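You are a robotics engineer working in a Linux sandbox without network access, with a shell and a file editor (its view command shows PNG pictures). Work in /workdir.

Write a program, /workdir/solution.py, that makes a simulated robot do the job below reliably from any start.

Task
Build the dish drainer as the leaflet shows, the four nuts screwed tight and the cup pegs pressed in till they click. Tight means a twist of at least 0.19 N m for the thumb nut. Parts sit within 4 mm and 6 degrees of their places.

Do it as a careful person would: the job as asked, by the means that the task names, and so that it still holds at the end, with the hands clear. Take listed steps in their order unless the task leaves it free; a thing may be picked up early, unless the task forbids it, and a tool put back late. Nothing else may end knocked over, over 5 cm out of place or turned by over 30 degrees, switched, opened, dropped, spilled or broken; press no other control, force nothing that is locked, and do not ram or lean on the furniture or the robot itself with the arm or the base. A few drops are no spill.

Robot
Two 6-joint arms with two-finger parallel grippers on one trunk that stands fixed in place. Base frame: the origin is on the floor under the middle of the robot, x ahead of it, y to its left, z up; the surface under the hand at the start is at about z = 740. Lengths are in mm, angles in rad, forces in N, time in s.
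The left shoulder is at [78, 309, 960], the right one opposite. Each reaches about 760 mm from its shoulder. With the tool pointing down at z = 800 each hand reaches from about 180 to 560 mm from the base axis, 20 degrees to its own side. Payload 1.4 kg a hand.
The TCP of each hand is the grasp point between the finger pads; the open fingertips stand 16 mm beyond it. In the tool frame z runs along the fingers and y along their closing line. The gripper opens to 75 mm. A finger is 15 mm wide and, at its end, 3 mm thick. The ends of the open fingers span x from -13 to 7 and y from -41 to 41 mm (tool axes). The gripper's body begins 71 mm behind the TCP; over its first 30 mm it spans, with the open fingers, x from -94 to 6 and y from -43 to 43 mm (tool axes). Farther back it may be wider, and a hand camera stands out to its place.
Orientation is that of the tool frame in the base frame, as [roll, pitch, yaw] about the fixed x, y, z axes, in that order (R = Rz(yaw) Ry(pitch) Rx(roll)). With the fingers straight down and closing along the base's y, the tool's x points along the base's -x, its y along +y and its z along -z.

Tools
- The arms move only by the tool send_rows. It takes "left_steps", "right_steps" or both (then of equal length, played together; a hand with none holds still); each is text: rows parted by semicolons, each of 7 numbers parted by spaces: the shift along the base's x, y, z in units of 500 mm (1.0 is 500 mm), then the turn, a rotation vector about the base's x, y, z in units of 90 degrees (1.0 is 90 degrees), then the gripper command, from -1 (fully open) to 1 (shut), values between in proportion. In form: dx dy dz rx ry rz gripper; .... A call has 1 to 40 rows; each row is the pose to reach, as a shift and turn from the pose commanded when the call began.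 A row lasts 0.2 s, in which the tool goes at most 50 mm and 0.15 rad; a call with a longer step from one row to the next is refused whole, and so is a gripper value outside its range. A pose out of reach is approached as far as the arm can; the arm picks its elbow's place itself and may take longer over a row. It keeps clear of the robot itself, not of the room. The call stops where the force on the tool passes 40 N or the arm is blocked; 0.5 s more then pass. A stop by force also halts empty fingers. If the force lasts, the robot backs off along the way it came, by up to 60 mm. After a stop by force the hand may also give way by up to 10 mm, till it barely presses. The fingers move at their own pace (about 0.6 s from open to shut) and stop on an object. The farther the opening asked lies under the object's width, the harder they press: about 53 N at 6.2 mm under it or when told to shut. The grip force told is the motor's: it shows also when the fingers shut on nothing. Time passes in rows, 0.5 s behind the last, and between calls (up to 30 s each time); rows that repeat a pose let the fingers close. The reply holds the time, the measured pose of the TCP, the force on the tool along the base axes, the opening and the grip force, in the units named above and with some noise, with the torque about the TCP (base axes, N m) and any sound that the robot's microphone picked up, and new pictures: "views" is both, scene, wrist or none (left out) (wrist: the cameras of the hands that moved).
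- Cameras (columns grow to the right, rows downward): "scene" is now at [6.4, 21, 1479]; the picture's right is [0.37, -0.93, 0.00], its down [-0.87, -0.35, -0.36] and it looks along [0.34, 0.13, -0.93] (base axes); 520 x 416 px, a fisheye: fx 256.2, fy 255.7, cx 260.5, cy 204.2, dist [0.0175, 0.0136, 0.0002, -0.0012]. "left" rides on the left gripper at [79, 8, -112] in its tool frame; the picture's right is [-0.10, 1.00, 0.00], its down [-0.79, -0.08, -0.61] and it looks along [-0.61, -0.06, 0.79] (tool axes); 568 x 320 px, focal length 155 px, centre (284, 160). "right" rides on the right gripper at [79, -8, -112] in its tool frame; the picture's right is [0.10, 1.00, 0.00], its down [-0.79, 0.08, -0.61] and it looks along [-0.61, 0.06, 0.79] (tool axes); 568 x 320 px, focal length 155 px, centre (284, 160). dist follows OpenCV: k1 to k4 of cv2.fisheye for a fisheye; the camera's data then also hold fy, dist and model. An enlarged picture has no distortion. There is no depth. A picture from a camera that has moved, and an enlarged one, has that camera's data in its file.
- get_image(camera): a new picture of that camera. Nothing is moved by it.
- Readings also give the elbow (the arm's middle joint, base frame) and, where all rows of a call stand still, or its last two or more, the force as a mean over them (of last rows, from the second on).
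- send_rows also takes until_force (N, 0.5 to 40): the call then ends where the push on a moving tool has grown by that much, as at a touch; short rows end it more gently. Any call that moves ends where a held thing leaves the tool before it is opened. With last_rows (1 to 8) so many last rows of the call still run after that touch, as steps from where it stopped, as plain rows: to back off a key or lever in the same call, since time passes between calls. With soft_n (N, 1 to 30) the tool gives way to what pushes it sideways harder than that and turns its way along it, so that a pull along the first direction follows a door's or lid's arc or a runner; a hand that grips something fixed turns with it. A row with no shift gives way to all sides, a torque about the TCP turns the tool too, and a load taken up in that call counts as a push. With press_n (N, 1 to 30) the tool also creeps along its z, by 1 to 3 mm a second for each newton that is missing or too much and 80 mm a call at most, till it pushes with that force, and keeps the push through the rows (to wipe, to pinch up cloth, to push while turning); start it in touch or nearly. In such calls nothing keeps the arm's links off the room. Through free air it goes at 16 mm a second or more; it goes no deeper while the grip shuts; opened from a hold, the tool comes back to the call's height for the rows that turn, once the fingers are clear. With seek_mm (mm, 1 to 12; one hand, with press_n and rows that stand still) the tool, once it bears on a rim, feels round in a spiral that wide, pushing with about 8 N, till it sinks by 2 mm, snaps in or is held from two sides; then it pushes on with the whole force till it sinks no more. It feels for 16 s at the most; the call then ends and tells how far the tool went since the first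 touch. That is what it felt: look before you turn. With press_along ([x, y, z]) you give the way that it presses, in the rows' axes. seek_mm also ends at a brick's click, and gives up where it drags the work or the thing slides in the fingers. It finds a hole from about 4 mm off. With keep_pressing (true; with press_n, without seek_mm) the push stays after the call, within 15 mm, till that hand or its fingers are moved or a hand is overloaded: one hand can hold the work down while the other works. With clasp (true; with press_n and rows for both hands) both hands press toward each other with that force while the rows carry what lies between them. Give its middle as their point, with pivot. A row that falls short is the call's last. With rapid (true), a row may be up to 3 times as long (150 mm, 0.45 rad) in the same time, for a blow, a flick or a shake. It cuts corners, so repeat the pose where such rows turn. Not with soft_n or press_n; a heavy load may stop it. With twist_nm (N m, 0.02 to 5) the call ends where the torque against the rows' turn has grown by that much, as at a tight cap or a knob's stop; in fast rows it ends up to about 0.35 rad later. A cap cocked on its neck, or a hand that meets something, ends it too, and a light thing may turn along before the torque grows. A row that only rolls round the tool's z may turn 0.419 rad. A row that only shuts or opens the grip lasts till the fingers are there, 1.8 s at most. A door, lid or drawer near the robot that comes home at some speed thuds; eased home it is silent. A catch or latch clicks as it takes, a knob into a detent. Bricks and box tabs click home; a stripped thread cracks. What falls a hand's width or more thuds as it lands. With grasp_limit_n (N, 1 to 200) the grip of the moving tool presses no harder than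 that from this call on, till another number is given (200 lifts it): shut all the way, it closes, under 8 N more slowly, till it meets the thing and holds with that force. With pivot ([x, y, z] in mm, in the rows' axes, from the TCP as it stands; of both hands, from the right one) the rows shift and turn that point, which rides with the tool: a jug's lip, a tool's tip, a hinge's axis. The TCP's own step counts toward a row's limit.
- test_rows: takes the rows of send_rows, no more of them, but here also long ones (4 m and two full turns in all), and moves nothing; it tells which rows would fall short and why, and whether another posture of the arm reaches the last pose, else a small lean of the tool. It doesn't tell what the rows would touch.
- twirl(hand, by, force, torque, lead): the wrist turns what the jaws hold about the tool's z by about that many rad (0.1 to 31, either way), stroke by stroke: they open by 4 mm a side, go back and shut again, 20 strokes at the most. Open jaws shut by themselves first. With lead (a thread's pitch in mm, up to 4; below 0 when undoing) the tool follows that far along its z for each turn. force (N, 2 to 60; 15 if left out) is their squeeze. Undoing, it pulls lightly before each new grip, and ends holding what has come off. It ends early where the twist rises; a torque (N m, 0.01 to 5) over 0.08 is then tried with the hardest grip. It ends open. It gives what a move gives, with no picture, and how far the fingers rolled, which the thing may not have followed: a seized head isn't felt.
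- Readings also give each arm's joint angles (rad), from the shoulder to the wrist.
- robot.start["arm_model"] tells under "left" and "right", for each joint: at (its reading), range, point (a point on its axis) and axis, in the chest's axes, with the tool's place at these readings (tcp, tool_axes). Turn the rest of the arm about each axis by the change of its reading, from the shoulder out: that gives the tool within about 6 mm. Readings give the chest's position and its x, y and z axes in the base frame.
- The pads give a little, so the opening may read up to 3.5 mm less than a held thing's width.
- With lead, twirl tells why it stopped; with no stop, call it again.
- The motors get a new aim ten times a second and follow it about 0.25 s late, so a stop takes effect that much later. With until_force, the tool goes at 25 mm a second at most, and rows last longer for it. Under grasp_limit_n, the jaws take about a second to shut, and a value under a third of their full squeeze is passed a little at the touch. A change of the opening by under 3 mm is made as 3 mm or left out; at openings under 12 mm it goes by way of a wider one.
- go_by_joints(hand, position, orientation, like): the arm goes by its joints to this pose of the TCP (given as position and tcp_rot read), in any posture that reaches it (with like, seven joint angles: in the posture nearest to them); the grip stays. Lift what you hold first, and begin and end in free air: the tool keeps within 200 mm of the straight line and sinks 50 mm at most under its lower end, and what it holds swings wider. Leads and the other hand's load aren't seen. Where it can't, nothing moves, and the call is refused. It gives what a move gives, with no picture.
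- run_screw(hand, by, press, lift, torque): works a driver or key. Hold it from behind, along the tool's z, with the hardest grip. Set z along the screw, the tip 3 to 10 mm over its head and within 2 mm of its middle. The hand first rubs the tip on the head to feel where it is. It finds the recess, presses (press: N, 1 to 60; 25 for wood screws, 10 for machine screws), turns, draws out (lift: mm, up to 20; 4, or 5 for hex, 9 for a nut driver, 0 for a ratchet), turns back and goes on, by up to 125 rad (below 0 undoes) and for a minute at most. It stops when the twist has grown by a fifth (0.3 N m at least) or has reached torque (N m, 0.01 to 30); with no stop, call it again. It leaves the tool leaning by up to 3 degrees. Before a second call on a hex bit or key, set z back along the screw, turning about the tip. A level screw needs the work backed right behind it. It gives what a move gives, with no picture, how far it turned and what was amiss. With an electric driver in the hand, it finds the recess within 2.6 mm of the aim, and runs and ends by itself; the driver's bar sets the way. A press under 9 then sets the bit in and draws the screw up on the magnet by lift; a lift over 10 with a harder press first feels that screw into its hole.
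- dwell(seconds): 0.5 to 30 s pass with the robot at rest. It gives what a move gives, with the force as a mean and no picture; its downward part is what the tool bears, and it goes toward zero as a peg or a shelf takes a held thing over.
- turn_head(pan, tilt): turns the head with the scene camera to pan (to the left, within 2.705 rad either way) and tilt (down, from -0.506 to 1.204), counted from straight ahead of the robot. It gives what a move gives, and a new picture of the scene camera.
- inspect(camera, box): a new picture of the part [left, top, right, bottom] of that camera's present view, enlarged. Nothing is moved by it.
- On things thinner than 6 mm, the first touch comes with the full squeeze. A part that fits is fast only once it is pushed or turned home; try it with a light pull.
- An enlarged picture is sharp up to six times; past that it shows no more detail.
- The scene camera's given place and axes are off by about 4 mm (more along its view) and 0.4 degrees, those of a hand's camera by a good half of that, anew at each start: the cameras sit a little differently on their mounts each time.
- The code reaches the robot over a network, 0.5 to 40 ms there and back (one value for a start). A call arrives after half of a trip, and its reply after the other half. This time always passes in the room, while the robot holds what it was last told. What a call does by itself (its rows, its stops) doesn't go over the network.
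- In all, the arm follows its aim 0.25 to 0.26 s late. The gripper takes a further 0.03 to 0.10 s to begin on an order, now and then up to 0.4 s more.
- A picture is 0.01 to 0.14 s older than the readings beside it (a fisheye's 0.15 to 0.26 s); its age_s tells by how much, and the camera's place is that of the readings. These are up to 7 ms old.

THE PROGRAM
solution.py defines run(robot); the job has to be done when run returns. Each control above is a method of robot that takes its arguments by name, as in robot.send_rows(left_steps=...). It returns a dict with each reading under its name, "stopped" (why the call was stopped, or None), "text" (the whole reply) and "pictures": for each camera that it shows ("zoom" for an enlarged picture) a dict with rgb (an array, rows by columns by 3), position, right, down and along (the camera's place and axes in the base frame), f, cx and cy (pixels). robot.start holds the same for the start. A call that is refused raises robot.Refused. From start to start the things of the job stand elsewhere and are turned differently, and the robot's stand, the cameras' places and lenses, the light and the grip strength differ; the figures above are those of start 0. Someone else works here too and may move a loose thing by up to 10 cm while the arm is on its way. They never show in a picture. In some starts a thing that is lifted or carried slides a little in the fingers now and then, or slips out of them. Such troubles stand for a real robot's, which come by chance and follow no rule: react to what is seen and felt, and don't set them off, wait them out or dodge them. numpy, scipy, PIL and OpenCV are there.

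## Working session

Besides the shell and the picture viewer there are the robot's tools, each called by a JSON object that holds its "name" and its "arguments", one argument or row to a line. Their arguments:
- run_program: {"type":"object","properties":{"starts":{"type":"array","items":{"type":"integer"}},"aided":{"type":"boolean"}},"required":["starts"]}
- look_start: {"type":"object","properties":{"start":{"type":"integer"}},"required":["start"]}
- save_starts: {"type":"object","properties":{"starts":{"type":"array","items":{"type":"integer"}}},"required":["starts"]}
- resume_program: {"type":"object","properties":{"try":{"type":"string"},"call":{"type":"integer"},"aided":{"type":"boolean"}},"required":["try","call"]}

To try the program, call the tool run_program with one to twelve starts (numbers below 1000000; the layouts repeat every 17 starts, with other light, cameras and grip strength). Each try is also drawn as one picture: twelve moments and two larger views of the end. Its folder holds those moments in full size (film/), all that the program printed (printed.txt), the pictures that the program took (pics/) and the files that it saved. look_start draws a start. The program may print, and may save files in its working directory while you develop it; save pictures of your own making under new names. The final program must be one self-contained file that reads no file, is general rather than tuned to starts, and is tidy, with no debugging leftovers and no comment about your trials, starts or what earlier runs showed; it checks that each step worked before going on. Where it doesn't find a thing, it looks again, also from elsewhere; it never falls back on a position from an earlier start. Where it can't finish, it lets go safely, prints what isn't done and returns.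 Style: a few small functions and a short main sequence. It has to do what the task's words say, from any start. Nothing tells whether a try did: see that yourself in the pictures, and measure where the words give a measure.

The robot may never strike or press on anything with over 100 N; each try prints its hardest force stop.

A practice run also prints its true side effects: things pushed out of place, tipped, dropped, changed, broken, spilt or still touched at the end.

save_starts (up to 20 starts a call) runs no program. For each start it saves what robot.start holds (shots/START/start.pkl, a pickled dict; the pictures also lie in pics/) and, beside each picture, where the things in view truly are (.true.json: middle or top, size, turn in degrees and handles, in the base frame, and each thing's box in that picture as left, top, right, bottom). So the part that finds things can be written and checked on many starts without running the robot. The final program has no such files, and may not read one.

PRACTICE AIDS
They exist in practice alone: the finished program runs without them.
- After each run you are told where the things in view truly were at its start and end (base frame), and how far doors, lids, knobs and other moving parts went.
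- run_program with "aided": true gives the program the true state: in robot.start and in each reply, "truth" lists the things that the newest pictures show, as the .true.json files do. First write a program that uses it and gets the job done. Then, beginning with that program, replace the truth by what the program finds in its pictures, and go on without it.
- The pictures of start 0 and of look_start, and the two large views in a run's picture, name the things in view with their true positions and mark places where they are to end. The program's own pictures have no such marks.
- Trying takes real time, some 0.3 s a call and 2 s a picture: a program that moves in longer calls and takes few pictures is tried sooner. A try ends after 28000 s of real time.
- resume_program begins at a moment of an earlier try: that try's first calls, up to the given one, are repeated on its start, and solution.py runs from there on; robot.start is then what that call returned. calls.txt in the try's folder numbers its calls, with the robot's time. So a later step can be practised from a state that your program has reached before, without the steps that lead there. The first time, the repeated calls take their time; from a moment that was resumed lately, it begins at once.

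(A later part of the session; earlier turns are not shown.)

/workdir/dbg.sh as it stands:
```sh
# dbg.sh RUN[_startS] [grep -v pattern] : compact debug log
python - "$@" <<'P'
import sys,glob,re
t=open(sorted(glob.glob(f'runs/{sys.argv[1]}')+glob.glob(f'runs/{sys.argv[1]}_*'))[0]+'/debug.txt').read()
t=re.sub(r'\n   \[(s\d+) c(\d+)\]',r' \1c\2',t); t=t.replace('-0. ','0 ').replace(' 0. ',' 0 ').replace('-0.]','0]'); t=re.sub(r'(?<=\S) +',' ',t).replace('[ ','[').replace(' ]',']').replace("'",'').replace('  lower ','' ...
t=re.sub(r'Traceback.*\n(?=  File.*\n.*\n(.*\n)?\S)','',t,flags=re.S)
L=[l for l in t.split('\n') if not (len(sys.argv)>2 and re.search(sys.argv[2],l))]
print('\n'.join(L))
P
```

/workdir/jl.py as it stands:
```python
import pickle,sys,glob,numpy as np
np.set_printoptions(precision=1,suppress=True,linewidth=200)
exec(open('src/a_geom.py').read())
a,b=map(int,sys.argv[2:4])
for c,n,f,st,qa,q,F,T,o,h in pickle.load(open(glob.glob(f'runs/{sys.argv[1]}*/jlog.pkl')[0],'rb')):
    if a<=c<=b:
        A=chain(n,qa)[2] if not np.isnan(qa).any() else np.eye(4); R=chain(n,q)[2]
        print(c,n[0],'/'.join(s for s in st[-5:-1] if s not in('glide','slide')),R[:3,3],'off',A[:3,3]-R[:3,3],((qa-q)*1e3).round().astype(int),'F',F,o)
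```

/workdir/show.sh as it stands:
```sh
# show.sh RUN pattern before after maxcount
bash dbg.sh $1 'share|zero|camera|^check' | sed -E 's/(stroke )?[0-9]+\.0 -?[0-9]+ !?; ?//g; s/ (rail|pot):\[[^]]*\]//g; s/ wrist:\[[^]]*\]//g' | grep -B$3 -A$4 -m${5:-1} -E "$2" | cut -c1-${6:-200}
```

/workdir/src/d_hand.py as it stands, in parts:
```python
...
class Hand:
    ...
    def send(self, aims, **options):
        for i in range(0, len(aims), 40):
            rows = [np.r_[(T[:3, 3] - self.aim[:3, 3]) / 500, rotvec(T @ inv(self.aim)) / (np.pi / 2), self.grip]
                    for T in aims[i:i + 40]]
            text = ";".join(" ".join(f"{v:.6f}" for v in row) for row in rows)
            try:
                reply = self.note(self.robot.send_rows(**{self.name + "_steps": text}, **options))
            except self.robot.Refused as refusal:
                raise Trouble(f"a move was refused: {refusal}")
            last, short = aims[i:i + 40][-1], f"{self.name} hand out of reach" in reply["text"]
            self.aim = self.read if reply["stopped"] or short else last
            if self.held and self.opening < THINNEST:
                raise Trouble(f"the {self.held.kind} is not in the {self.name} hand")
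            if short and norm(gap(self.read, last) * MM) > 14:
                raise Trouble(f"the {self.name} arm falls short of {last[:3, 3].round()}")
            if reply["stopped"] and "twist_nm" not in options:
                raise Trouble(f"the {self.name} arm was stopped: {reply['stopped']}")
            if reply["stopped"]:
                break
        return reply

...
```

View /workdir/runs/059_start167/film.png

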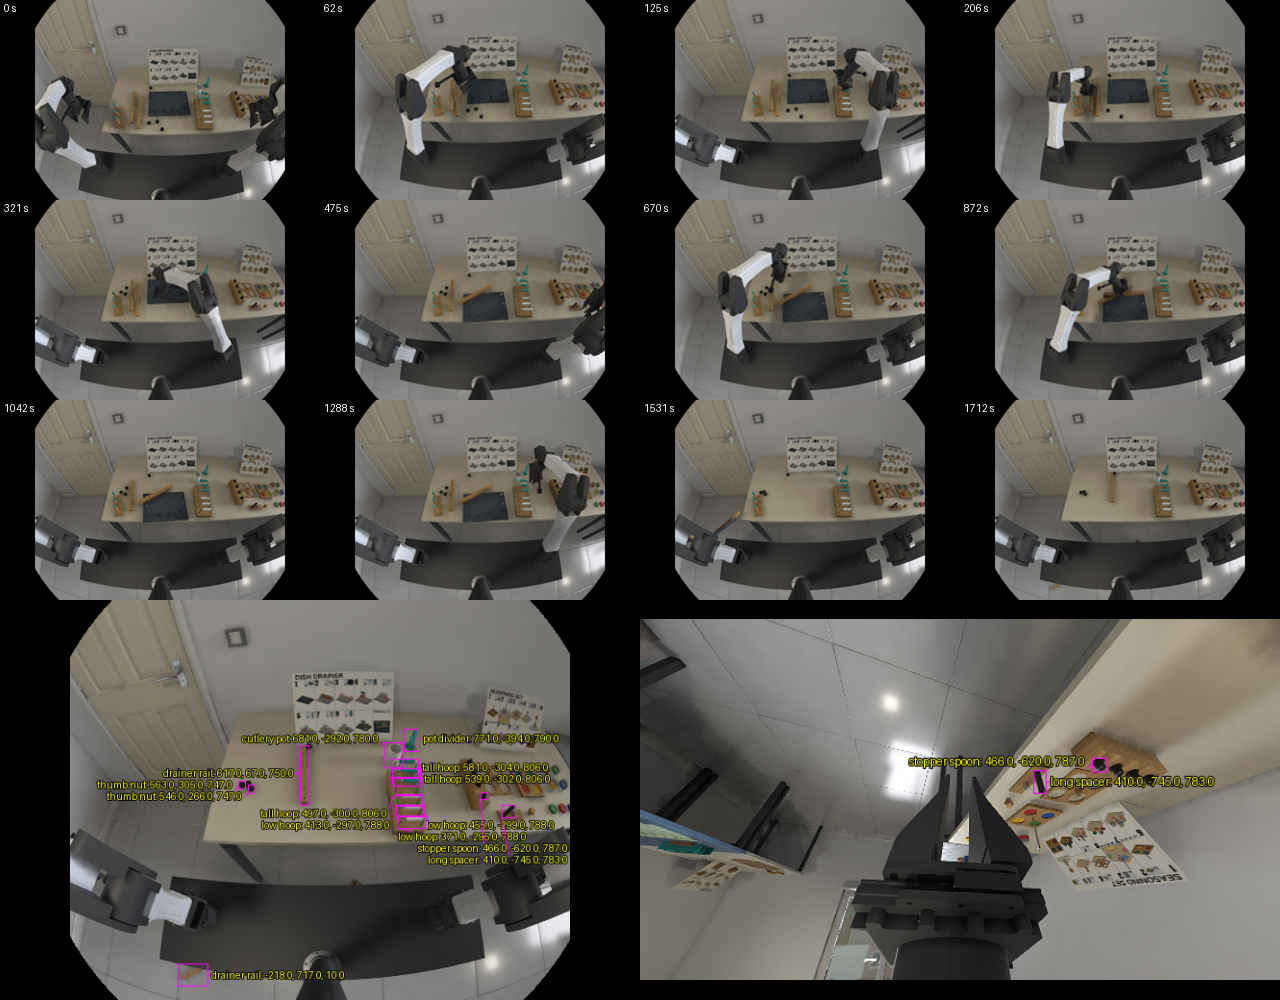

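```bash
cd /workdir; sed -n '172,215p' runs/059_start167/debug.txt | grep -v -E "^check" | cut -c1-170; echo ...; sed -n '318,365p' runs/059_start167/debug.txt | grep -v -E "^check" | cut -c1-170; python jl.py 059_start167 826 850 | cut -c1-170
```

```text
shift [0. 0. 0.] base inf
CHECKPOINT rail2 386
plan rail 1.3441456534612866 left [540.9 215.9 740. ] [ 0.  78.   8.8]
  look {'rail': 0.98} wrist:[-0.3 -0.  -1.   1.  -1.1 -0.2] rail:[-1.5 -0.3  0.  -0.   0.   1.7]
   [s33 c390]
  TRUE rail stand [-6.8  2.9  0. ] tilt 0 
  look {'rail': 0.97} wrist:[-0.3  0.  -0.7 -0.1  1.6  0.1] rail:[-0.3  0.2  0.  -0.   0.   2.8]
   [s34 c394]
  TRUE rail stand [-6.6  4.7  0. ] tilt 0 
  there rail [-2.8  0.7  1.9] [ 0.1  0.  -0.2 -1.3  4.1 -0.9]
  lifted rail 23.7 [ 2.1 -1.2 -2.6] 1.9
  slide [0. 0. 0.] 0.99 0.99
  slide [0. 0. 0.] 0.84 0.84
  look {'rail': 0.74, 'base': 0.8} wrist:[-0.5  0.8 -1.3  3.3  4.8 -0.3] pinch:[ 0.1  0.   0.2  0.8 -4.5  0.4] base:[ 0.1 -0.7 -0.   0.  -0.   2.5]
   [s35 c407]
  TRUE rail held [-4.9  1.3  0.5] tilt 0  rel [ 0.1 -0.8  0.5]
  miss [-2.7  1.4 10.7 -1.1  6.2 -3. ]
  look {'rail': 0.74, 'base': 0.76} wrist:[ 0.2  0.2  0.7  1.7  0.8 -2.7] pinch:[ 0.1  0.   0.2  0.7 -5.   0.4] base:[-0.1 -0.2 -0.   0.   0.   0.3]
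   [s36 c411]
  TRUE rail held [-4.5  1.7 -0.4] tilt 0  rel [-0.1 -0.1 -0.4]
  miss [-2.2 -1.  -3.2 -5.5  6.6  4.3]
  look {'rail': 0.74, 'base': 0.79} wrist:[ 0.2  0.5 -0.3  0.6  1.2 -2.3] pinch:[ 0.1  0.   0.2  0.6 -4.   0.1] base:[ 0.4 -0.5 -0.   0.   0.  -0.6]
   [s37 c415]
  TRUE rail held [-5.3  1.5 -0.6] tilt 0  rel [-0.3 -0.4 -0.6]
  miss [-0.2  0.7  0.6 -2.3  2.   0.4]
  lower 33.3 0 -0.7;  lower 29.4 0 -0.9;  lower 27.9 0 3.2;  lower 27.2 1 6.5;  lower 27.4 2 3.9;  lower 27.8 3 4.6;  lower 27.5 4 5.1;  lower 27.8 5 4.5;  lower 27.9 6 4
  slide [0. 0. 0.] 0.59 0.59
  look {'rail': 0.73, 'base': 0.77} wrist:[-0.3  0.3 -0.1  1.1 -0.2 -1.6] pinch:[-0.  -0.  -0.1  0.4 17.8  0.1] base:[-0.2 -0.2 -0.   0.  -0.   0.9]
   [s38 c428]
  TRUE rail held [-5.4  1.1 -0.8] tilt 1  rel [ 0.4 -0.3 -0.8]
  seated 0 0 [ 0.3  0.8 27.4  0.2 19.7 -6.4]
  slide [0. 0. 0.] 0.80 0.80
  look {'rail': 0.73, 'base': 0.79} wrist:[ 0.3 -0.2  1.   0.8  1.6 -0.3] pinch:[-0.  -0.  -0.1 -0.1 16.8 -0.7] base:[-0.2  0.2  0.   0.   0.   0.1]
   [s39 c432]
  TRUE rail held [-5.5  1.5 -0.9] tilt 1  rel [ 0.1 -0.6 -0.9]
  miss [-1.  -0.4  0.3 -1.8 23.3 -4.3]
  look {'rail': 0.73, 'base': 0.83} wrist:[-0.3 -0.   0.1  1.9 -0.8 -1.1] pinch:[-0.  -0.  -0.1 -0.2 16.8 -0.9] base:[-0.3  0.  -0.   0.  -0.   1. ]
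   [s40 c436]
  TRUE rail held [-4.3  1.9 -1. ] tilt 0  rel [ 0.2  0.6 -1. ]
  miss [-0.9 -1.3 -1.8 -8.3  7.1 -4.5]
  look {'rail': 0.74, 'base': 0.76} wrist:[ 0.1  0.1 -0.1  0.5 -0.1  0.7] pinch:[ 0.  -0.  -0.1 -0.1 17.3 -0.7] base:[ 0.1 -0.1 -0.   0.   0.   0.4]
   [s41 c440]
  TRUE rail held [-4.7  1.8 -0.3] tilt 0  rel [ 0.2  0.3 -0.3]
  miss [-0.8 -0.5 -1.1  3.6  1.5  4.4]
...
  look {'rail': 0.9} wrist:[0. 0. 0. 0. 0. 0.] pinch:[-0.1 -0.1  0.   0.8 34.5 -0.2]
   [s63 c586]
  TRUE rail held [-6.3  3.1 -1.2] tilt 1 
  miss [-1.8  0.5  9.8 -0.8 10.2 -5.9]
  lower 5.0 0 1.2;  lower 0.1 0 1.8;  lower -1.0 1 0.0;
  look {'rail': 0.96} wrist:[-0.6 -0.2 -1.   4.7  3.2  0.4] rail:[ 1.   1.4  0.   0.  -0.  22.4]
   [s64 c598]
  TRUE rail stand [-7.5  2.2  0. ] tilt 0 
SETBACK the rail does not go into its place ['<lambda>', 'build', 'do_step', 'add_part', 'carry', 'give', 'insert'] 598
find rail 0.61 [542.7 217.1 740. ]
find rail 0.45 [540.6  36.6 740. ]
   [s65 c613]
find rail 0.18 [479.5 136.3 740. ]
   [s66 c618]
find rail 0.26 [ 574.8 -564.   740. ]
   [s67 c626]
find rail 0.17 [ 533.2 -588.   740. ]
   [s68 c634]
find rail 0.31 [ 426.4 -592.4  740. ]
   [s69 c641]
find rail 0.37 [531.7  46.6 740. ]
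   [s70 c648]
find rail 0.09 [ 360.4 -234.4  740. ]
   [s71 c655]
find rail 0.12 [ 356.8 -307.4  740. ]
   [s72 c661]
find rail 0.1 [535.2 228.8 740. ]
   [s73 c668]
find rail 0.25 [534.1  55.7 740. ]
   [s74 c675]
find rail 0.42 [534.5  32.9 740. ]
   [s75 c681]
find rail 0.19 [ 581.6 -598.8  740. ]
   [s76 c687]
find rail 0.38 [539.5 221.1 740. ]
   [s77 c693]
CHECKPOINT rail 693
shift [0. 0. 0.] base inf
CHECKPOINT rail2 693
828 l back_off/relax [513.8 -25.7 795.4] off [-0.2 -0.2 -1. ] [  1   7 -11  11   2   0] F [-9.   5.   1.9] 23.5
829 l back_off/go [511.1 -18.5 825.2] off [ 2.2 -6.9 10.3] [ -1 -13   0 -20 -33  10] F [ 0.7 -0.6 -7.9] 23.5
830 r back_off/relax [ 114.9 -528.5 1024.1] off [-0.1 -0.3 -0.5] [-1  2  0  0  0 -1] F [-0.1 -2.5  1.3] 17.7
831 l move/go [497.    0.4 837.7] off [-2.2 -7.3  7.4] [  2  -5 -10   1 -36  26] F [11.7 -4.9 -6.3] 23.5
833 l park/move/swing [ 250.7  534.4 1093.2] off [15.3  6.   6.3] [  4  -9  -8 -58 -30  32] F [ 3.6  4.1 -2.9] 23.7
834 l move/go [ 101.9  535.1 1020.1] off [13.1  7.2  4.2] [  1 -10  -2 -41 -60  23] F [ 1.3  4.8 -3.4] 23.7
844 r move/go [ 204. -530. 1070.] off [-1.4 -0.1 -1.5] [-4  0  6 -2  1 -3] F [-0.9  2.2 -1.7] 17.7
846 r travel/move/swing [ 335.4 -141.   938.4] off [ 0.  -1.  -0.6] [-4 -1  4 -2 -2 -7] F [-3.2 -1.3  0.2] 17.7
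847 r move/go [ 246.2 -141.1  894.2] off [ 0.3 -0.9 -0.6] [ 1 -1  4 -4  6  3] F [2.6 1.6 0.2] 17.7
848 r <lambda>/get_ready/search_by_hand/view [ 246.2 -141.1  894.2] off [ 0.3 -0.9 -0.6] [ 1 -1  4 -4  6  3] F [2.1 0.6 0.4] 17.7
850 r travel/move/swing [ 241.3 -333.7  924.8] off [-1.1 -1.5  0.3] [-7  0 -2  4  4  0] F [-0.4  1.5 -0.3] 17.7
```

```bash
cd /workdir; sed -n '365,385p' runs/059_start167/debug.txt | grep -v -E "^check" | cut -c1-170; ls runs/059_start167/pics | wc -l; cat sh.py; python sh.py 059_start167 20 78 79 81
```

```text
CHECKPOINT rail2 693
plan rail 1.4013003269471327 left [542.7 217.1 740. ] [ 0.  78.   8.8]
  look {'rail': 0.56} wrist:[-0.4  0.  -0.5 -1.  -2.8  0.4] rail:[0.1 0.3 0.  0.  0.  0.3]
   [s78 c697]
  TRUE rail stand [-75.7  -1.6  -0. ] tilt 0 
  look {'rail': 0.77} wrist:[-0.2  0.  -0.4  0.2  0.2 -0.1] rail:[-0.5  0.2  0.  -0.   0.   1.8]
   [s79 c704]
  TRUE rail stand [-75.2  -1.8  -0. ] tilt 0 
  there rail [ 1.1  0.5 -3.2] [0.2 0.2 0.1 1.3 2.4 4.8]
  lifted rail 23.5 [ 1.9 -1.3 -2.8] 3.2
  slide [0. 0. 0.] 0.72 0.72
  slide [0. 0. 0.] 0.44 0.44
  look {'rail': 0.49, 'base': 0.87} wrist:[-0.  -0.  -0.4  6.4  5.1 -8.4] pinch:[-0.   0.   0.2 -2.4 40.6 -3.4] base:[ 0.2  0.   0.   0.  -0.  -2.6]
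   [s80 c719]
  TRUE rail held [-23.  -52.5  38.4] tilt 0  rel [ 52.7 -18.   38.4]
  miss [ -5.1  -3.   10.7 -12.7  56.8  10.4]
  look {'rail': 0.4, 'base': 0.75} wrist:[-0.   0.3 -0.1  2.7  2.9 -2.6] pinch:[-0.   0.   0.1 -2.1 39.8 -3. ] base:[ 0.  -0.3 -0.   0.  -0.   0.4]
   [s81 c723]
  TRUE rail held [-21.2 -54.8  25.9] tilt 0  rel [ 55.  -16.2  25.9]
  miss [-2.4 -1.1 -1.9 -6.  17.2  0.8]
  look {'rail': 0.42, 'base': 0.73} wrist:[ 0.2 -0.1  0.2  0.5  2.  -0.2] pinch:[ 0.6 -0.1 -0.2 -2.2 20.5 -3.3] base:[ 0.   0.1  0.   0.  -0.  -0.1]
652
import sys,glob,cv2,numpy as np
# sh.py RUN n n n  -> v/a.png (stack of snaps), -g gamma, -z only zoom panels
a=[x for x in sys.argv[2:] if x[0]!='-']; d=sorted(glob.glob(f'runs/{sys.argv[1]}')+glob.glob(f'runs/{sys.argv[1]}_*'))[0]; P=[]
for n in a:
    im=cv2.imread(f'{d}/s{int(n):03d}.jpg')
    ps=[im] if im.shape[0]!=320 else [im[:,i:i+568] for i in range(0,im.shape[1],568)]
    P+=ps[-1:] if '-z' in sys.argv else ps
if '-g' in sys.argv: P=[(255*(p/255.)**.55).astype(np.uint8) for p in P]
h=max(p.shape[0] for p in P); w=max(p.shape[1] for p in P); c=2 if len(P)<=4 or w>600 or ('-z' not in sys.argv) else 3
M=np.zeros((h*((len(P)+c-1)//c),w*c,3),np.uint8)
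for k,p in enumerate(P): M[k//c*h:k//c*h+p.shape[0],k%c*w:k%c*w+p.shape[1]]=p
cv2.imwrite('v/a.png',M)
```

```bash
cd /workdir; python sh.py 059_start167 20; cp v/a.png v/b.png; python sh.py 059_start167 78 79 80; ls runs/059_start167/pics | sed -n '1,3p'; grep -i -E "moved|someone|side effect" runs/059_start167/printed.txt | head
```

```text
000_left.json
000_left.png
000_right.json
```

View /workdir/v/b.png

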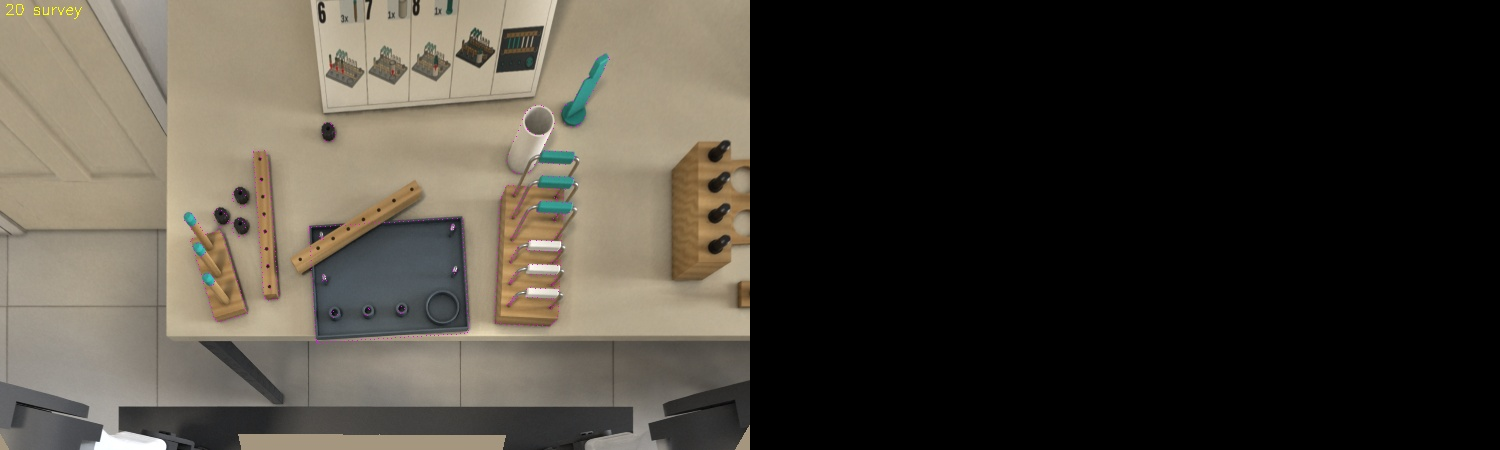

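View /workdir/v/a.png

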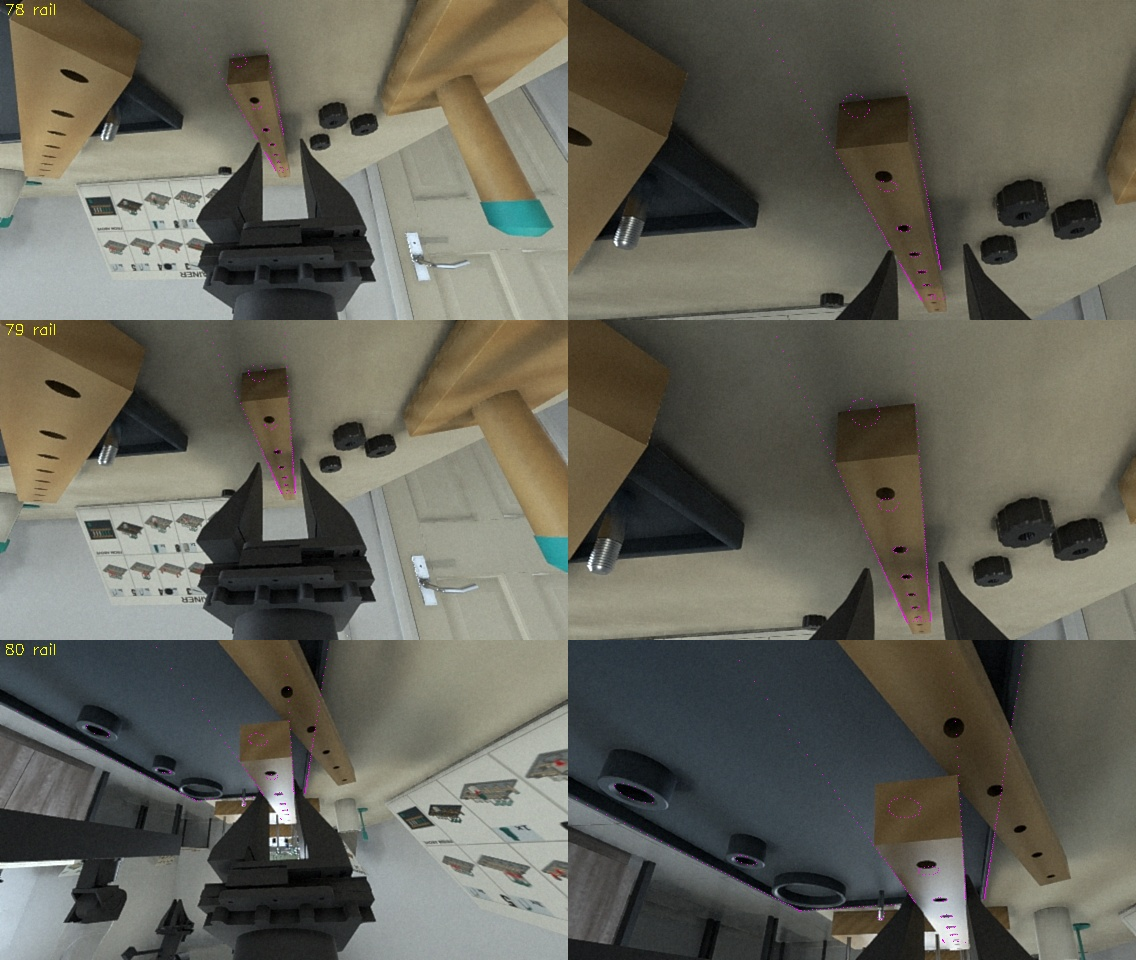

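```bash
cd /workdir; bash show.sh 059_start160 SETBACK 14 12 1 180; echo; for d in runs/0[3-5]*; do if grep -q -E "is not in the (left|right) hand" $d/debug.txt 2>/dev/null; then echo "$d: $(grep -h -E "SETBACK.*is not in the" $d/debug.txt | sed -E "s/\[.*'(take|give|insert)', '([a-z_]+)'.*\]/\1 \2/; s/SETBACK the //; s/is not in the//" | tr '\n' ';' | cut -c1-110) $(grep -h VERDICT $d/debug.txt | cut -c1-24)"; fi; done
```

```text
  slide [0. 0 0.] 0.38 0.38
  look {divider: 0.8, base: 0.84, rail: 0.9, pot: 0.92} pinch:[-0.7 -0.2 -0.3 10.3 0.5 0.1] base:[0 1. 0 0 0 4.3] s161c1624
  TRUE divider held [0.8 -0.7 1.1] tilt 0 rel [-0.6 1.1 1.1]
  miss [1.2 3.3 11.3 -4.3 -1.5 -1.5]
  look {divider: 0.77, base: 0.82, rail: 0.9, pot: 0.92} pinch:[-0.6 -0.2 -0.6 11.7 2.2 0.1] base:[-0.4 0.4 0 0 0 -1.4] s162c1628
  TRUE divider held [0 -1. 0.8] tilt 0 rel [0.2 0.1 0.8]
  miss [-0.4 1.2 -1. -5. -3.2 9.9]
  look {divider: 0.79, base: 0.81, rail: 0.91, pot: 0.89} pinch:[-0.4 -0.2 -0.5 12.9 -1.4 0.2] base:[0 0.8 0 0 0 0.8] s163c1632
  TRUE divider held [1.1 -1.2 0.3] tilt 0 rel [0.3 0.3 0.3]
  miss [0.8 -0.9 0.5 -4.4 -8.6 2.]
79.8 0 1.3; lower 76.4 0 -0.3; lower 72.2 0 0.8; lower 66.2 0 0.9; lower 60.1 0 2.1; lower 54.8 0 1.4; lower 49.0 0 0.3; lower 43.5 0 -0.2; lower 38.6 0 1.1; lower 33.6 0 1.5; lowe
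  slide [0 0 1.] 0.11 0.00
  look {divider: 0.14, base: 0.61, rail: 0.91, pot: 0.99} pinch:[-0.1 0 0 0 -0.8 0] base:[0.4 0.6 0 0 0 3.6] s164c1654
  TRUE divider held [0.6 -0.8 0.7] tilt 1 rel [-0.8 -1.3 0.7]
SETBACK the divider or its place is not to be seen [<lambda>, build, do_step, add_part, carry, give, insert, g, sight] 1654
  slide [0. 0 0.] 0.24 0.24
  look {divider: 0.81, base: 0.83, rail: 0.93, pot: 0.93} pinch:[-0.5 -0.3 -0.5 15.1 -1.1 0] base:[0.1 1.2 0 0 0 2.1] s166c1677
  TRUE divider held [2.5 -1.1 1.3] tilt 1 rel [-0.7 -0.7 1.3]
  miss [1.7 0.2 10.5 -21.4 -7.7 10.8]
  look {divider: 0.77, base: 0.81, rail: 0.93, pot: 0.95} pinch:[-0.3 -0.3 -0.3 15.5 -4.6 0] base:[0.2 0.3 0 0 0 0.6] s167c1681
  TRUE divider held [2.6 -1.1 0.3] tilt 1 rel [-0.9 -1. 0.3]
  miss [0.7 -0.7 -0.5 -3.2 -1.5 9.8]
  look {divider: 0.78, base: 0.82, rail: 0.91, pot: 0.91} pinch:[-0.4 -0.3 -0.2 15.3 -4.2 -0.1] base:[0.2 -0.1 0 0 0 0.4] s168c1685
  TRUE divider held [2.2 -1.4 0.4] tilt 1 rel [-0.8 -1.3 0.4]
  miss [0.5 -0.3 -0.4 -3.4 -0.1 1.3]
79.9 0 0.5; lower 76.1 0 -1.8; lower 71.8 0 0.5; lower 66.0 0 0.6; lower 59.9 0 2.0; lower 54.8 0 0.6; lower 49.5 0 1.8; lower 44.2 0 2.0; lower 38.8 0 0.0; lower 34.0 0 1.3; lower
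  slide [0 0 1.] 0.12 0.17

runs/041_start1: tall hoop  right hand take go 1006;tall hoop  right hand take go 1104; VERDICT 15 of 17: rail 0
runs/041_start3: tall hoop  right hand ['<lambda>', 'get_ready', 'survey', 'park', 'move', 'go', 'slide', 'glide', '_logged', ' VERDICT 8 of 17: rail 0.
runs/043_start36: tall hoop  right hand take go 1020;tall hoop  right hand take set_opening 1228; VERDICT 8 of 17: rail 0.
runs/043_start38: tall hoop  right hand take go 1111; VERDICT 8 of 17: rail 0.
runs/043_start39: tall hoop  right hand give travel 1295; VERDICT 9 of 17: rail 0.
runs/043_start50: nut  right hand take set_opening 831;nut  right hand take set_opening 870; VERDICT 15 of 17: rail 0
runs/046_start1:  VERDICT 0 of 17: 
runs/052_start56: tall hoop  right hand take go 1004; VERDICT 15 of 17: rail 1
runs/052_start66: tall hoop  right hand take go 1317; VERDICT 6 of 17: rail 1.
runs/053_start93: pot  left hand give travel 123;tall hoop  left hand give travel 1031; VERDICT 8 of 17: rail 0.
runs/054_start110: pot  left hand give travel 1677; VERDICT 13 of 17: rail 0
runs/054_start112: rail  left hand give travel 221; VERDICT 15 of 17: rail 0
runs/054_start113: tall hoop  right hand take go 1229; VERDICT 15 of 17: rail 0
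runs/055_start110: pot  left hand give travel 1826; VERDICT 13 of 17: rail 0
runs/059_start167: rail  left hand give travel 290; 
```

```bash
cd /workdir; for d in runs/059_*; do echo "$d $(grep -h VERDICT $d/debug.txt | cut -c1-150) setbacks $(grep -c SETBACK $d/debug.txt)"; done; cat dev3.py
```

```text
runs/059_start139 VERDICT 15 of 17: rail 1.1/0, rail 0.9/0, tall 1.0/0, tall 1.1/0, tall 1.3/0, low  1.0/0, low  1.3/4, low  1.4/0, pot 0.5/0, divi 0.5/0, nut 0.9/0, nu setbacks 0
runs/059_start144 VERDICT 15 of 17: rail 1.3/0, rail 0.8/0, tall 0.5/0, tall 1.3/0, tall 0.8/0, low  1.2/0, low  0.9/0, low  0.3/0, pot 1.2/0, divi 2.6/0, nut 0.2/0, nu setbacks 1
runs/059_start145 VERDICT 15 of 17: rail 0.9/0, rail 0.2/0, tall 1.0/1, tall 0.4/0, tall 0.6/0, low  2.3/3, low  0.4/0, low  0.3/0, pot 1.3/0, divi 1.3/0, nut 0.7/0, nu setbacks 1
runs/059_start150 VERDICT 15 of 17: rail 0.8/0, rail 1.6/0, tall 2.1/2, tall 1.1/0, tall 1.2/0, low  1.2/0, low  1.7/0, low  0.7/0, pot 3.2/0, divi 3.9/0, nut 1.9/0, nu setbacks 3
runs/059_start157 VERDICT 15 of 17: rail 0.2/0, rail 0.9/0, tall 0.6/0, tall 1.0/0, tall 1.1/0, low  1.9/0, low  1.9/2, low  1.0/0, pot 1.8/0, divi 1.8/0, nut 1.2/0, nu setbacks 2
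runs/059_start159 VERDICT 15 of 17: rail 1.1/0, rail 0.6/0, tall 2.6/2, tall 0.8/0, tall 2.0/2, low  1.1/1, low  1.9/1, low  0.6/0, pot 0.6/0, divi 1.0/0, nut 0.4/0, nu setbacks 0
runs/059_start160 VERDICT 14 of 17: rail 1.2/0, rail 0.2/0, tall 2.7/4, tall 2.8/4, tall 1.9/1, low  1.0/1, low  1.0/1, low  1.1/2, pot 0.6/0, divi 112.2/0/y-85 BAD(220 setbacks 7
runs/059_start161 VERDICT 15 of 17: rail 0.4/0, rail 0.3/0, tall 0.9/0, tall 1.8/0, tall 2.2/1, low  1.3/1, low  2.2/4, low  0.7/0, pot 1.0/0, divi 0.6/0, nut 1.2/0, nu setbacks 1
runs/059_start162 VERDICT 15 of 17: rail 0.3/0, rail 0.2/0, tall 0.9/0, tall 0.9/0, tall 0.7/0, low  0.8/0, low  1.9/2, low  0.6/0, pot 0.8/0, divi 0.6/0, nut 0.4/0, nu setbacks 0
runs/059_start165 VERDICT 15 of 17: rail 0.2/0, rail 1.3/0, tall 0.7/1, tall 1.8/1, tall 1.1/0, low  1.3/0, low  1.5/2, low  0.8/0, pot 0.9/0, divi 2.3/0, nut 0.7/0, nu setbacks 1
runs/059_start167  setbacks 8
runs/059_start168 VERDICT 15 of 17: rail 0.2/0, rail 0.2/0, tall 0.2/0, tall 0.4/0, tall 0.6/0, low  2.3/3, low  2.3/3, low  0.9/0, pot 1.8/0, divi 1.8/0, nut 0.9/0, nu setbacks 1
import pickle, sys, glob, traceback, time
np.set_printoptions(precision=1,suppress=True,linewidth=220)
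K=np.array([1,1,1,1e3,1e3,1e3]); SHOTS=[]; LINES=[]; CALLS=[0]
TRUTH={}; SEEN=[]
def heard_text(r):
    return [l for l in r['text'].split('\n') if any(w in l.lower() for w in ('sound','click','thud','crack','heard'))]
class Count:
    def __init__(s,robot): s.r=robot; s.start=robot.start; s.Refused=robot.Refused
    def __getattr__(s,n):
        f=getattr(s.r,n)
        def g(**k):
            CALLS[0]+=1; r=f(**k); TAPE.append(r); del TAPE[:-4]
            for l in r['text'].split('\n'):
                if 'out of reach' in l: debug('SHORT',l[l.index(':'):],CALLS[0])
            for t in r.get('truth') or []: TRUTH[t['name'],tuple(np.round(np.array(t['centre'][:2])/25))]=(CALLS[0],t)
            SEEN.extend(r.get("truth") or [] if r.get("pictures") else [])
            if r.get('stopped') and 'twist_nm' not in k: debug('STOPPED',r['stopped'])
            if n=='send_rows' and heard_text(r): debug('HEARD',heard_text(r))
            return r
        return g
_dbg=open('debug.txt','w')
def debug(*a,**k): print(*a,**k,file=_dbg,flush=True)
def snap(views,bodies,world,tag=''):
    sc=world.scene(); ims=[]
    for v in views:
        im=v.rgb.copy()
        for b in bodies:
            for p in Edges(b,v,sc,4).pixels().round().astype(int):
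                if v.holds(p,0): im[p[1],p[0]]=(255,0,255)
        ims.append(im)
    im=np.hstack(ims); cv2.putText(im,f'{len(SHOTS)} {tag}',(4,14),0,.5,(255,255,0),1)
    cv2.imwrite(f's{len(SHOTS):03d}.jpg',im[...,::-1],[1,95]); debug(f'   [s{len(SHOTS)} c{CALLS[0]}]'); SHOTS.append(tag)
for _c in (Body,Solid,Hand,World): setattr(sys.modules['__main__'],_c.__name__,_c); _c.__module__='__main__'
def checkpoint(world,name):
    r=world.robot; name=name.replace(' ','_')
    for o in world.hands+[world]: o.robot=None
    pickle.dump((world,CALLS[0]),open(name+'.pkl','wb')); debug('CHECKPOINT',name,CALLS[0])
    for o in world.hands+[world]: o.robot=r
def restore(robot,run,name):
    world,CALLS[0]=pickle.load(open(glob.glob(f'/workdir/runs/{run}*/{name}.pkl')[0],'rb'))
    for o in world.hands+[world]: o.robot=robot
    for b in world.kit+[world.trunk]+[b for h in world.hands for b in h.bodies]: b.solids=SHAPES.get(b.kind,[])
    world.__dict__.setdefault('head',Body('head',np.eye(4)))
    return world
_run=run
def run(robot):
    t=time.time()
    try: (globals().get('resumed') or _run)(Count(robot))
    except Exception: debug(traceback.format_exc()); print(traceback.format_exc()[-400:])
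    print('real time',round(time.time()-t))
JLOG=[]; _send=Hand.send
def _logged(self,aims,**o):
    try: return _send(self,aims,**o)
    finally: JLOG.append((CALLS[0],self.name,sys._getframe(1).f_code.co_name,[f.name for f in traceback.extract_stack()][-8:],joints_for(self.name,self.aim),self.joints,self.force,np.array(self.reply[self.name+'_torque']),self.opening,self.held and self.held.kind))
Hand.send=_logged
import atexit
_run2=run
def run(robot):
    _run2(robot); pickle.dump(JLOG,open('jlog.pkl','wb'))
def verdict(robot):
    T={}
    def add(r):
        for t in r.get('truth') or []:
            if not any(n==t['name'] and norm(np.array(c)-t['centre'])<4 for n,c in T): T[t['name'],tuple(t['centre'])]=t
    add(robot.turn_head(pan=0.0,tilt=1.0))
    B=[t for t in T.values() if t['name']=='drainer base']
    if not B: return
    B=on_table(*B[0]['centre'][:2],np.radians(B[0]['yaw']))
    for l in range(100,400,45):
        for t in (170,215,260): add(robot.inspect(camera='scene',box=[l,t,l+50,t+50]))
    names={'drainer rail':('rail',10),'thumb nut':('nut',7-THREAD),'tall hoop':('tall hoop',61),'low hoop':('low hoop',43.5),'cup peg':('peg',50),'cutlery pot':('pot',40),'pot divider':('divider',50)}
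    out=[]; ok=0
    for (n,c),t in T.items():
        if n in names:
            k,h=names[n]; p=apply(inv(B),c); d=min((p-g-h*UP for g in np.array(STEPS[k])),key=norm)
            yaw=0 if k in ROUND else np.degrees(wrap(np.radians(t['yaw'])-yaw_of(B),np.pi))
            good=norm(d)<4 and t['tilt']<6 and abs(yaw)<6; ok+=good
            out.append(f"{k[:4]} {norm(d):.1f}/{t['tilt']}"+(f"/y{yaw:.0f}" if abs(yaw)>2 else '')+('' if good else f' BAD{c}'))
    debug('VERDICT',ok,'of 17:',', '.join(o for o in out if 'BAD' not in o or ok>12))
_run3=run
def run(robot):
    _run3(robot)
    if 'truth' in robot.start: verdict(robot)
NAMES={'rail':('drainer rail',10),'nut':('thumb nut',7),'tall hoop':('tall hoop',61),'low hoop':('low hoop',43.5),'peg':('cup peg',50),'pot':('cutlery pot',40),'divider':('pot divider',50),'base':('drainer base',0),'hoop holder':('hoop holder',17),'peg holder':('peg holder',10)}
_look=look
def look(world,hand,view,traced,slack,spots):
    SEEN[:]=TAPE[-1].get('truth') or []; share=_look(world,hand,view,traced,slack,spots); part=traced[0]
    n,h=NAMES[part.kind]; c=apply(part.pose,(0,0,h)); P=[t for t in SEEN if t['name']==n]; B=[t for t in SEEN if t['name']=='drainer base']
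    if P:
        t=min(P,key=lambda t:norm(c-t['centre'])); rel=''
        if B and world.base in traced and part is not world.base:
            e=apply(inv(world.base.pose),c)-apply(inv(on_table(*B[0]['centre'][:2],np.radians(B[0]['yaw']))),t['centre']); rel=f' rel {e}'
        debug('  TRUE',part.kind,'held' if hand.held else 'stand',c-t['centre'],'tilt',t['tilt'],rel)
    return share
TAPE=[]; _rec=open('looks.pkl','wb')
Body.__getstate__=lambda s:{k:v for k,v in s.__dict__.items() if k!='solids'}
Body.__setstate__=lambda s,d:s.__dict__.update(d,solids=SHAPES.get(d['kind'],[]))
def recorded(fn):
    def g(world,*args):
        keep=world.robot,world.clutter,world.table; world.clutter=world.table=None
        for o in world.hands+[world]: o.robot=None
        blob=pickle.dumps((world,args)); _,world.clutter,world.table=keep
        for o in world.hands+[world]: o.robot=keep[0]
        TAPE.clear()
        try: return fn(world,*args)
        finally: pickle.dump((fn.__name__,CALLS[0],len(SHOTS)-1,blob,[{**r,'pictures':{n:{**p,'rgb':int(p['rgb'].sum(dtype=np.int64))} for n,p in r['pictures'].items()}} for r in TAPE]),_rec); _rec.flush()
    return g
sight=recorded(sight); look_at=recorded(look_at)
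```

```bash
cd /workdir; python sh.py 059_start160 163 164; cat src/a_geom.py src/b_shapes.py
```

```text
import collections
import contextlib
import functools
import heapq
import itertools
import re

import cv2
import numpy as np
from scipy import ndimage
from scipy.spatial import ConvexHull
from scipy.spatial.transform import Rotation

TABLE_Z = 740.0
UP = np.array([0.0, 0.0, 1.0])
MM = np.array([1, 1, 1, 100, 100, 100])  # weighs a shift and a turn alike
SIDE = {"left": 1, "right": -1}


class Trouble(Exception):
    """A step did not work out."""


# ---------------------------------------------------------------- poses

def frame(position=(0, 0, 0), rotation=None):
    T = np.eye(4)
    T[:3, 3] = position
    if rotation is not None:
        T[:3, :3] = rotation
    return T


def rot(vector):
    return Rotation.from_rotvec(vector).as_matrix()


def rotvec(matrix):
    return Rotation.from_matrix(matrix[:3, :3]).as_rotvec()


def rx(a):
    c, s = np.cos(a), np.sin(a)
    return np.array([[1, 0, 0], [0, c, -s], [0, s, c]])


def ry(a):
    c, s = np.cos(a), np.sin(a)
    return np.array([[c, 0, s], [0, 1, 0], [-s, 0, c]])


def rz(a):
    c, s = np.cos(a), np.sin(a)
    return np.array([[c, -s, 0], [s, c, 0], [0, 0, 1]])


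def inv(T):
    return frame(-T[:3, :3].T @ T[:3, 3], T[:3, :3].T)


def apply(T, points):
    return np.asarray(points, float) @ T[:3, :3].T + T[:3, 3]


def shifted(T, shift):
    return frame(shift) @ T


def raised(T, height):
    return shifted(T, (0, 0, height))


def turned(T, vector, about):
    R = rot(vector)
    return frame(about + R @ (T[:3, 3] - about), R @ T[:3, :3])


def nudged(T, step):
    """T moved by six numbers along and about its own axes."""
    return T @ frame(step[:3], rot(step[3:]))


def gap(A, B):
    """The six numbers that nudge A to B."""
    D = inv(A) @ B
    return np.r_[D[:3, 3], rotvec(D)]


def on_table(x, y, yaw=0.0):
    return frame((x, y, TABLE_Z), rz(yaw))


def yaw_of(T):
    return np.arctan2(T[1, 0], T[0, 0])


def norm(v):
    return np.linalg.norm(v, axis=-1)


def unit(v):
    return v / np.maximum(norm(v), 1e-9)[..., None]


def wrap(a, period=2 * np.pi):
    return (a + period / 2) % period - period / 2


# ---------------------------------------------------------------- arm kinematics

UPPER_ARM, FOREARM, FOREARM_BEND = 264.0, np.hypot(245, 60), np.arctan2(60, 245)
WRIST_DROP, WRIST_TO_TCP = 74.0, np.array([44.0, 0.0, 166.3])
JOINT_RANGE = np.array([[-2.58, 3.01], [-1.53, 2.05], [0.035, 3.05], [-1.535, 1.535], [0.035, 3.1], [-2.059, 2.059]])
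DOWN = np.diag([-1.0, 1.0, -1.0])


def shoulder(hand):
    return np.array([60.0, 300.0 * SIDE[hand], 960.0])


def chain(hand, q):
    """A point on each joint's axis, the axes, and the tool's pose."""
    s, quarter = SIDE[hand], np.pi / 2
    R1 = rz(-s * q[0])
    R2 = R1 @ ry(q[1])
    R3 = R2 @ ry(q[2] - quarter)
    R4 = R3 @ ry(q[3] - quarter)
    R5 = R4 @ rx(s * (q[4] - quarter))
    R6 = R5 @ rz(s * q[5]) @ DOWN
    points = np.cumsum([shoulder(hand), R1[:, 0] * 20, R2[:, 2] * UPPER_ARM, R3 @ (245, 0, 60),
                        -R4[:, 2] * WRIST_DROP, np.zeros(3)], axis=0)
    axes = np.array([-s * UP, R1[:, 1], R1[:, 1], R1[:, 1], s * R4[:, 0], s * R5[:, 2]])
    return points, axes, frame(points[5] + R6 @ WRIST_TO_TCP, R6)


def joints_for(hand, T):
    """The joint angles, elbow up, that give one or many poses of the tool; not numbers where it is too far."""
    s = SIDE[hand]
    x, y, z = np.moveaxis(T[..., :3, 3] - T[..., :3, :3] @ WRIST_TO_TCP - shoulder(hand), -1, 0)
    heading, M = np.arctan2(y, x), T[..., :3, :3] @ DOWN
    cos, sin = np.cos(heading)[..., None], np.sin(heading)[..., None]
    ahead, aside = cos * M[..., 0, :] + sin * M[..., 1, :], cos * M[..., 1, :] - sin * M[..., 0, :]
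    pitch, roll = np.arctan2(ahead[..., 2], M[..., 2, 2]), -np.arcsin(np.clip(aside[..., 2], -1, 1))
    r, z = np.hypot(x, y) - 20 + WRIST_DROP * np.sin(pitch), z + WRIST_DROP * np.cos(pitch)
    c = (r * r + z * z - UPPER_ARM ** 2 - FOREARM ** 2) / (2 * UPPER_ARM * FOREARM)
    bend = np.arccos(np.where(abs(c) < 1, c, np.nan))
    lift = np.arctan2(r, z) - np.arctan2(FOREARM * np.sin(bend), UPPER_ARM + FOREARM * c)
    elbow = bend + FOREARM_BEND
    return np.stack([-s * heading, lift, elbow, pitch - lift - elbow + np.pi, s * roll + np.pi / 2,
                     s * np.arctan2(aside[..., 0], aside[..., 1])], -1)


def strain(q, margin=0.08):
    """A cost for coming near a joint's limit or a straight elbow; infinite beyond them."""
    room, bend = np.minimum(q - JOINT_RANGE[:, 0], JOINT_RANGE[:, 1] - q), q[..., 2] - FOREARM_BEND
    cost = 10 * (np.maximum(0.3 - room, 0) ** 2).sum(-1) + 5 * np.maximum(0.85 - bend, 0) ** 2
    cost += 30 * np.maximum(0.55 - bend, 0) ** 2
    return np.where((room.min(-1) > margin) & (bend > 0.22 + margin), cost, np.inf)


# ---------------------------------------------------------------- shapes of the kit (mm, foot at z = 0)

COLOURS = {"table": (165, 152, 128), "tray": (60, 68, 77), "wood": (160, 118, 66), "hole": (38, 26, 14),
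           "pit": (22, 25, 28), "teal": (30, 135, 122), "white": (180, 176, 172), "steel": (150, 145, 142),
           "black": (30, 30, 30), "robot": (55, 53, 52), "shade": (112, 108, 100), "chalk": (152, 149, 146)}
PAINT = {name: i for i, name in enumerate(COLOURS)}


class Solid:
    """A convex piece of a part. Its outline is matched in pictures if it is traced."""

    def __init__(self, points, paint, traced=True, bulk=True):
        self.paint, self.traced, self.bulk = PAINT[paint], traced, bulk
        hull = ConvexHull(np.asarray(points, float))
        self.planes, face = np.unique(hull.equations.round(4) + 0.0, axis=0, return_inverse=True)
        face = face.ravel()
        edges = [(*np.delete(hull.simplices[i], k), face[i], face[j]) for i, others in enumerate(hull.neighbors)
                 for k, j in enumerate(others) if i < j and face[i] != face[j]]
        edges = np.array(edges)
        self.ends, self.faces = hull.points[edges[:, :2]], edges[:, 2:]
        self.corners = hull.points[hull.vertices]
        self.centre = (self.corners.min(0) + self.corners.max(0)) / 2
        self.radius = norm(self.corners - self.centre).max()


def corners(x, y, z):
    return np.array(list(itertools.product(x, y, z)), float)


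def lathe(x, y, profile, sides=24):
    """Points of a round body about an upright axis, from (radius, height) pairs."""
    a = np.arange(sides) * 2 * np.pi / sides
    grow = 2 / (1 + np.cos(np.pi / sides))
    return np.vstack([np.c_[x + grow * r * np.cos(a), y + grow * r * np.sin(a), np.full(sides, z)] for r, z in profile])


def spot(x, y, z, radius, paint="hole", traced=True):
    """The mouth of a hole."""
    return Solid(lathe(x, y, [(radius, z - 0.02), (radius, z + 0.02)], 16 if radius < 10 else 36), paint, traced, bulk=False)


def rod(a, b, radius, sides=12):
    a, b = np.array(a, float), np.array(b, float)
    axis = unit(b - a)
    u = unit(np.cross(axis, (1, 0, 0) if abs(axis[0]) < 0.9 else (0, 1, 0)))
    ring = lathe(0, 0, [(radius, 0)], sides) @ np.array([u, np.cross(axis, u), axis])
    return np.vstack([a + ring, b + ring])


def rounded_box(x, y, z, r):
    steps = [(0, 1, 1), (0.3, 0.3, 1)]
    cuts = {p for step in steps for p in itertools.permutations(step)}
    return np.vstack([corners(*[(lo + r * c, hi - r * c) for (lo, hi), c in zip((x, y, z), cut)]) for cut in cuts])


FLOOR, RIM_TOP, STUD_TOP, SOCKET_TOP, RING_TOP = 8.8, 16.0, 40.3, 24.0, 18.0
RAIL_Y, STUD_X = (78.0, -2.0), 125.0
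SOCKETS = [(-110.0, -66.0), (-45.0, -66.0), (20.0, -66.0)]
RING = (100.0, -66.0)
HOOP_X = [-85.0, -51.0, -17.0, 17.0, 51.0, 85.0]
RAIL_HEIGHT, THREAD, HOOP_SPAN = 20.0, 6.2, 80.0
HOLDER_TOP, PEG_HOLDER_TOP = 34.0, 20.0
PLATE_X, PLATE_Z, PLATE_MARGIN = 166.3, (785.0, 840.0), 12.7


def base_shape():
    solids = [Solid(corners((-150, 150), (-110, 110), (0, FLOOR)), "tray", False)]
    for s in (-1, 1):
        solids.append(Solid(corners((-150, 150), (s * 106, s * 110), (0, RIM_TOP)), "tray"))
        solids.append(Solid(corners((s * 146, s * 150), (-110, 110), (0, RIM_TOP)), "tray"))
        for y in RAIL_Y:
            solids.append(Solid(lathe(s * STUD_X, y, [(3, FLOOR), (3, 28)], 12), "tray", False))
            solids.append(Solid(lathe(s * STUD_X, y, [(3, 28), (3, STUD_TOP - 1), (2, STUD_TOP)], 16), "steel"))
    for x, y in SOCKETS:
        solids += [Solid(lathe(x, y, [(11, FLOOR), (11, SOCKET_TOP - 1)]), "tray", False), spot(x, y, SOCKET_TOP - 1, 6.3, "pit")]
    return solids + [Solid(lathe(*RING, [(33, FLOOR), (33, RING_TOP)]), "tray", False)]


def rail_shape():
    holes = [spot(x, 0, z, 3.4) for x in [-STUD_X, STUD_X] + HOOP_X for z in (0, RAIL_HEIGHT)]
    return [Solid(corners((-140, 140), (-12, 12), (0, RAIL_HEIGHT)), "wood")] + holes


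def nut_shape():
    return [Solid(lathe(0, 0, [(12.2, 0), (12.7, 0.6), (12.7, 13.4), (12.2, 14)]), "black")]


def hoop_shape(height, paint):
    solids, wire = [Solid(rounded_box((-6, 6), (-27.6, 27.6), (height - 13, height), 2), paint)], height - 6.5
    for s in (-1, 1):
        y = s * HOOP_SPAN / 2
        bend = [(0, y, wire - 10), (0, y - s * 3, wire - 3), (0, y - s * 10, wire), (0, y - s * 13, wire)]
        solids.append(Solid(rod((0, y, 0), bend[0], 2.5), "steel"))
        solids += [Solid(rod(a, b, 2.5, 6), "steel", False) for a, b in zip(bend, bend[1:])]
    return solids


def peg_shape():
    return [Solid(lathe(0, 0, [(6, 0), (6, 14)]), "wood"), Solid(lathe(0, 0, [(8, 14), (8, 85)]), "wood"),
            Solid(lathe(0, 0, [(8.3, 85), (8.3, 95.5), (4.6, 99.3)]), "teal")]


def pot_shape():
    return [Solid(lathe(0, 0, [(28, 0), (28, 80)], 36), "white"), spot(0, 0, 80, 25.5, "shade")]


def divider_shape():
    return [Solid(lathe(0, 0, [(23.4, 0), (23.4, 3.7)], 32), "teal"),
            Solid(corners((-20.6, 20.6), (-1.3, 1.3), (3, 73.5)), "teal"),
            Solid(rounded_box((-10.6, 10.6), (-5.7, 5.7), (73.5, 99), 2), "teal")]


def hoop_holder_shape():
    holes = [spot(42 * (i - 2.5), s * HOOP_SPAN / 2, HOLDER_TOP, 3.4, traced=False) for i in range(6) for s in (-1, 1)]
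    return [Solid(corners((-125, 125), (-55, 55), (0, HOLDER_TOP)), "wood")] + holes


def peg_holder_shape():
    return [Solid(corners((-80, 80), (-30, 30), (0, PEG_HOLDER_TOP)), "wood")]


def finger_shape(s):
    """One finger, in the tool frame, with its pad at y = 0."""
    sections = [((-3.6, 3.2), 1.5, 16), ((-7, 6), 2.5, 14.8), ((-27, 5.3), 7.6, -11), ((-48.5, 6.3), 24.5, -53),
                ((-40, 5), 12, -22), ((-94, 6), 20, -42), ((-94, 6), 24, -58)]
    cuts = [corners(x, (0, s * thick), (z,)) for x, thick, z in sections]
    return [Solid(np.vstack(cuts[:3]), "robot"), Solid(np.vstack(cuts[2:4]), "robot"), Solid(np.vstack(cuts[4:]), "robot", False)]


def palm_shape():
    """The gripper's body, the wrist behind it and the camera on its rod."""
    return [Solid(corners((-94, 6), (-48, 48), (-85, -55)), "robot", False),
            Solid(lathe(-44, 0, [(32, -200), (32, -85)], 12), "robot", False),
            Solid(corners((-44, 80), (-12, 12), (-128, -118)), "robot", False),
            Solid(corners((0, 26), (-22, 22), (-13, 13)) @ ry(0.91).T + (80, 0, -113), "robot", False)]


def plate_shape():
    """The plate that carries the arms."""
    return [Solid(corners((-200, PLATE_X), (-446, 446), PLATE_Z), "robot", bulk=False)]


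def trunk_shape():
    feet = [Solid(lathe(*shoulder(hand)[:2], [(72, PLATE_Z[1]), (72, 990)], 12), "robot", False) for hand in SIDE]
    return feet + plate_shape()


SHAPES = {"base": base_shape(), "rail": rail_shape(), "nut": nut_shape(), "tall hoop": hoop_shape(121, "teal"),
          "low hoop": hoop_shape(86, "chalk"), "peg": peg_shape(), "pot": pot_shape(), "divider": divider_shape(),
          "hoop holder": hoop_holder_shape(), "peg holder": peg_holder_shape(),
          "plate": plate_shape(), "trunk": trunk_shape(),
          "finger+": finger_shape(1), "finger-": finger_shape(-1), "palm": palm_shape()}
ROUND = ("nut", "peg", "pot")
SLENDER = ("tall hoop", "low hoop", "peg")
```

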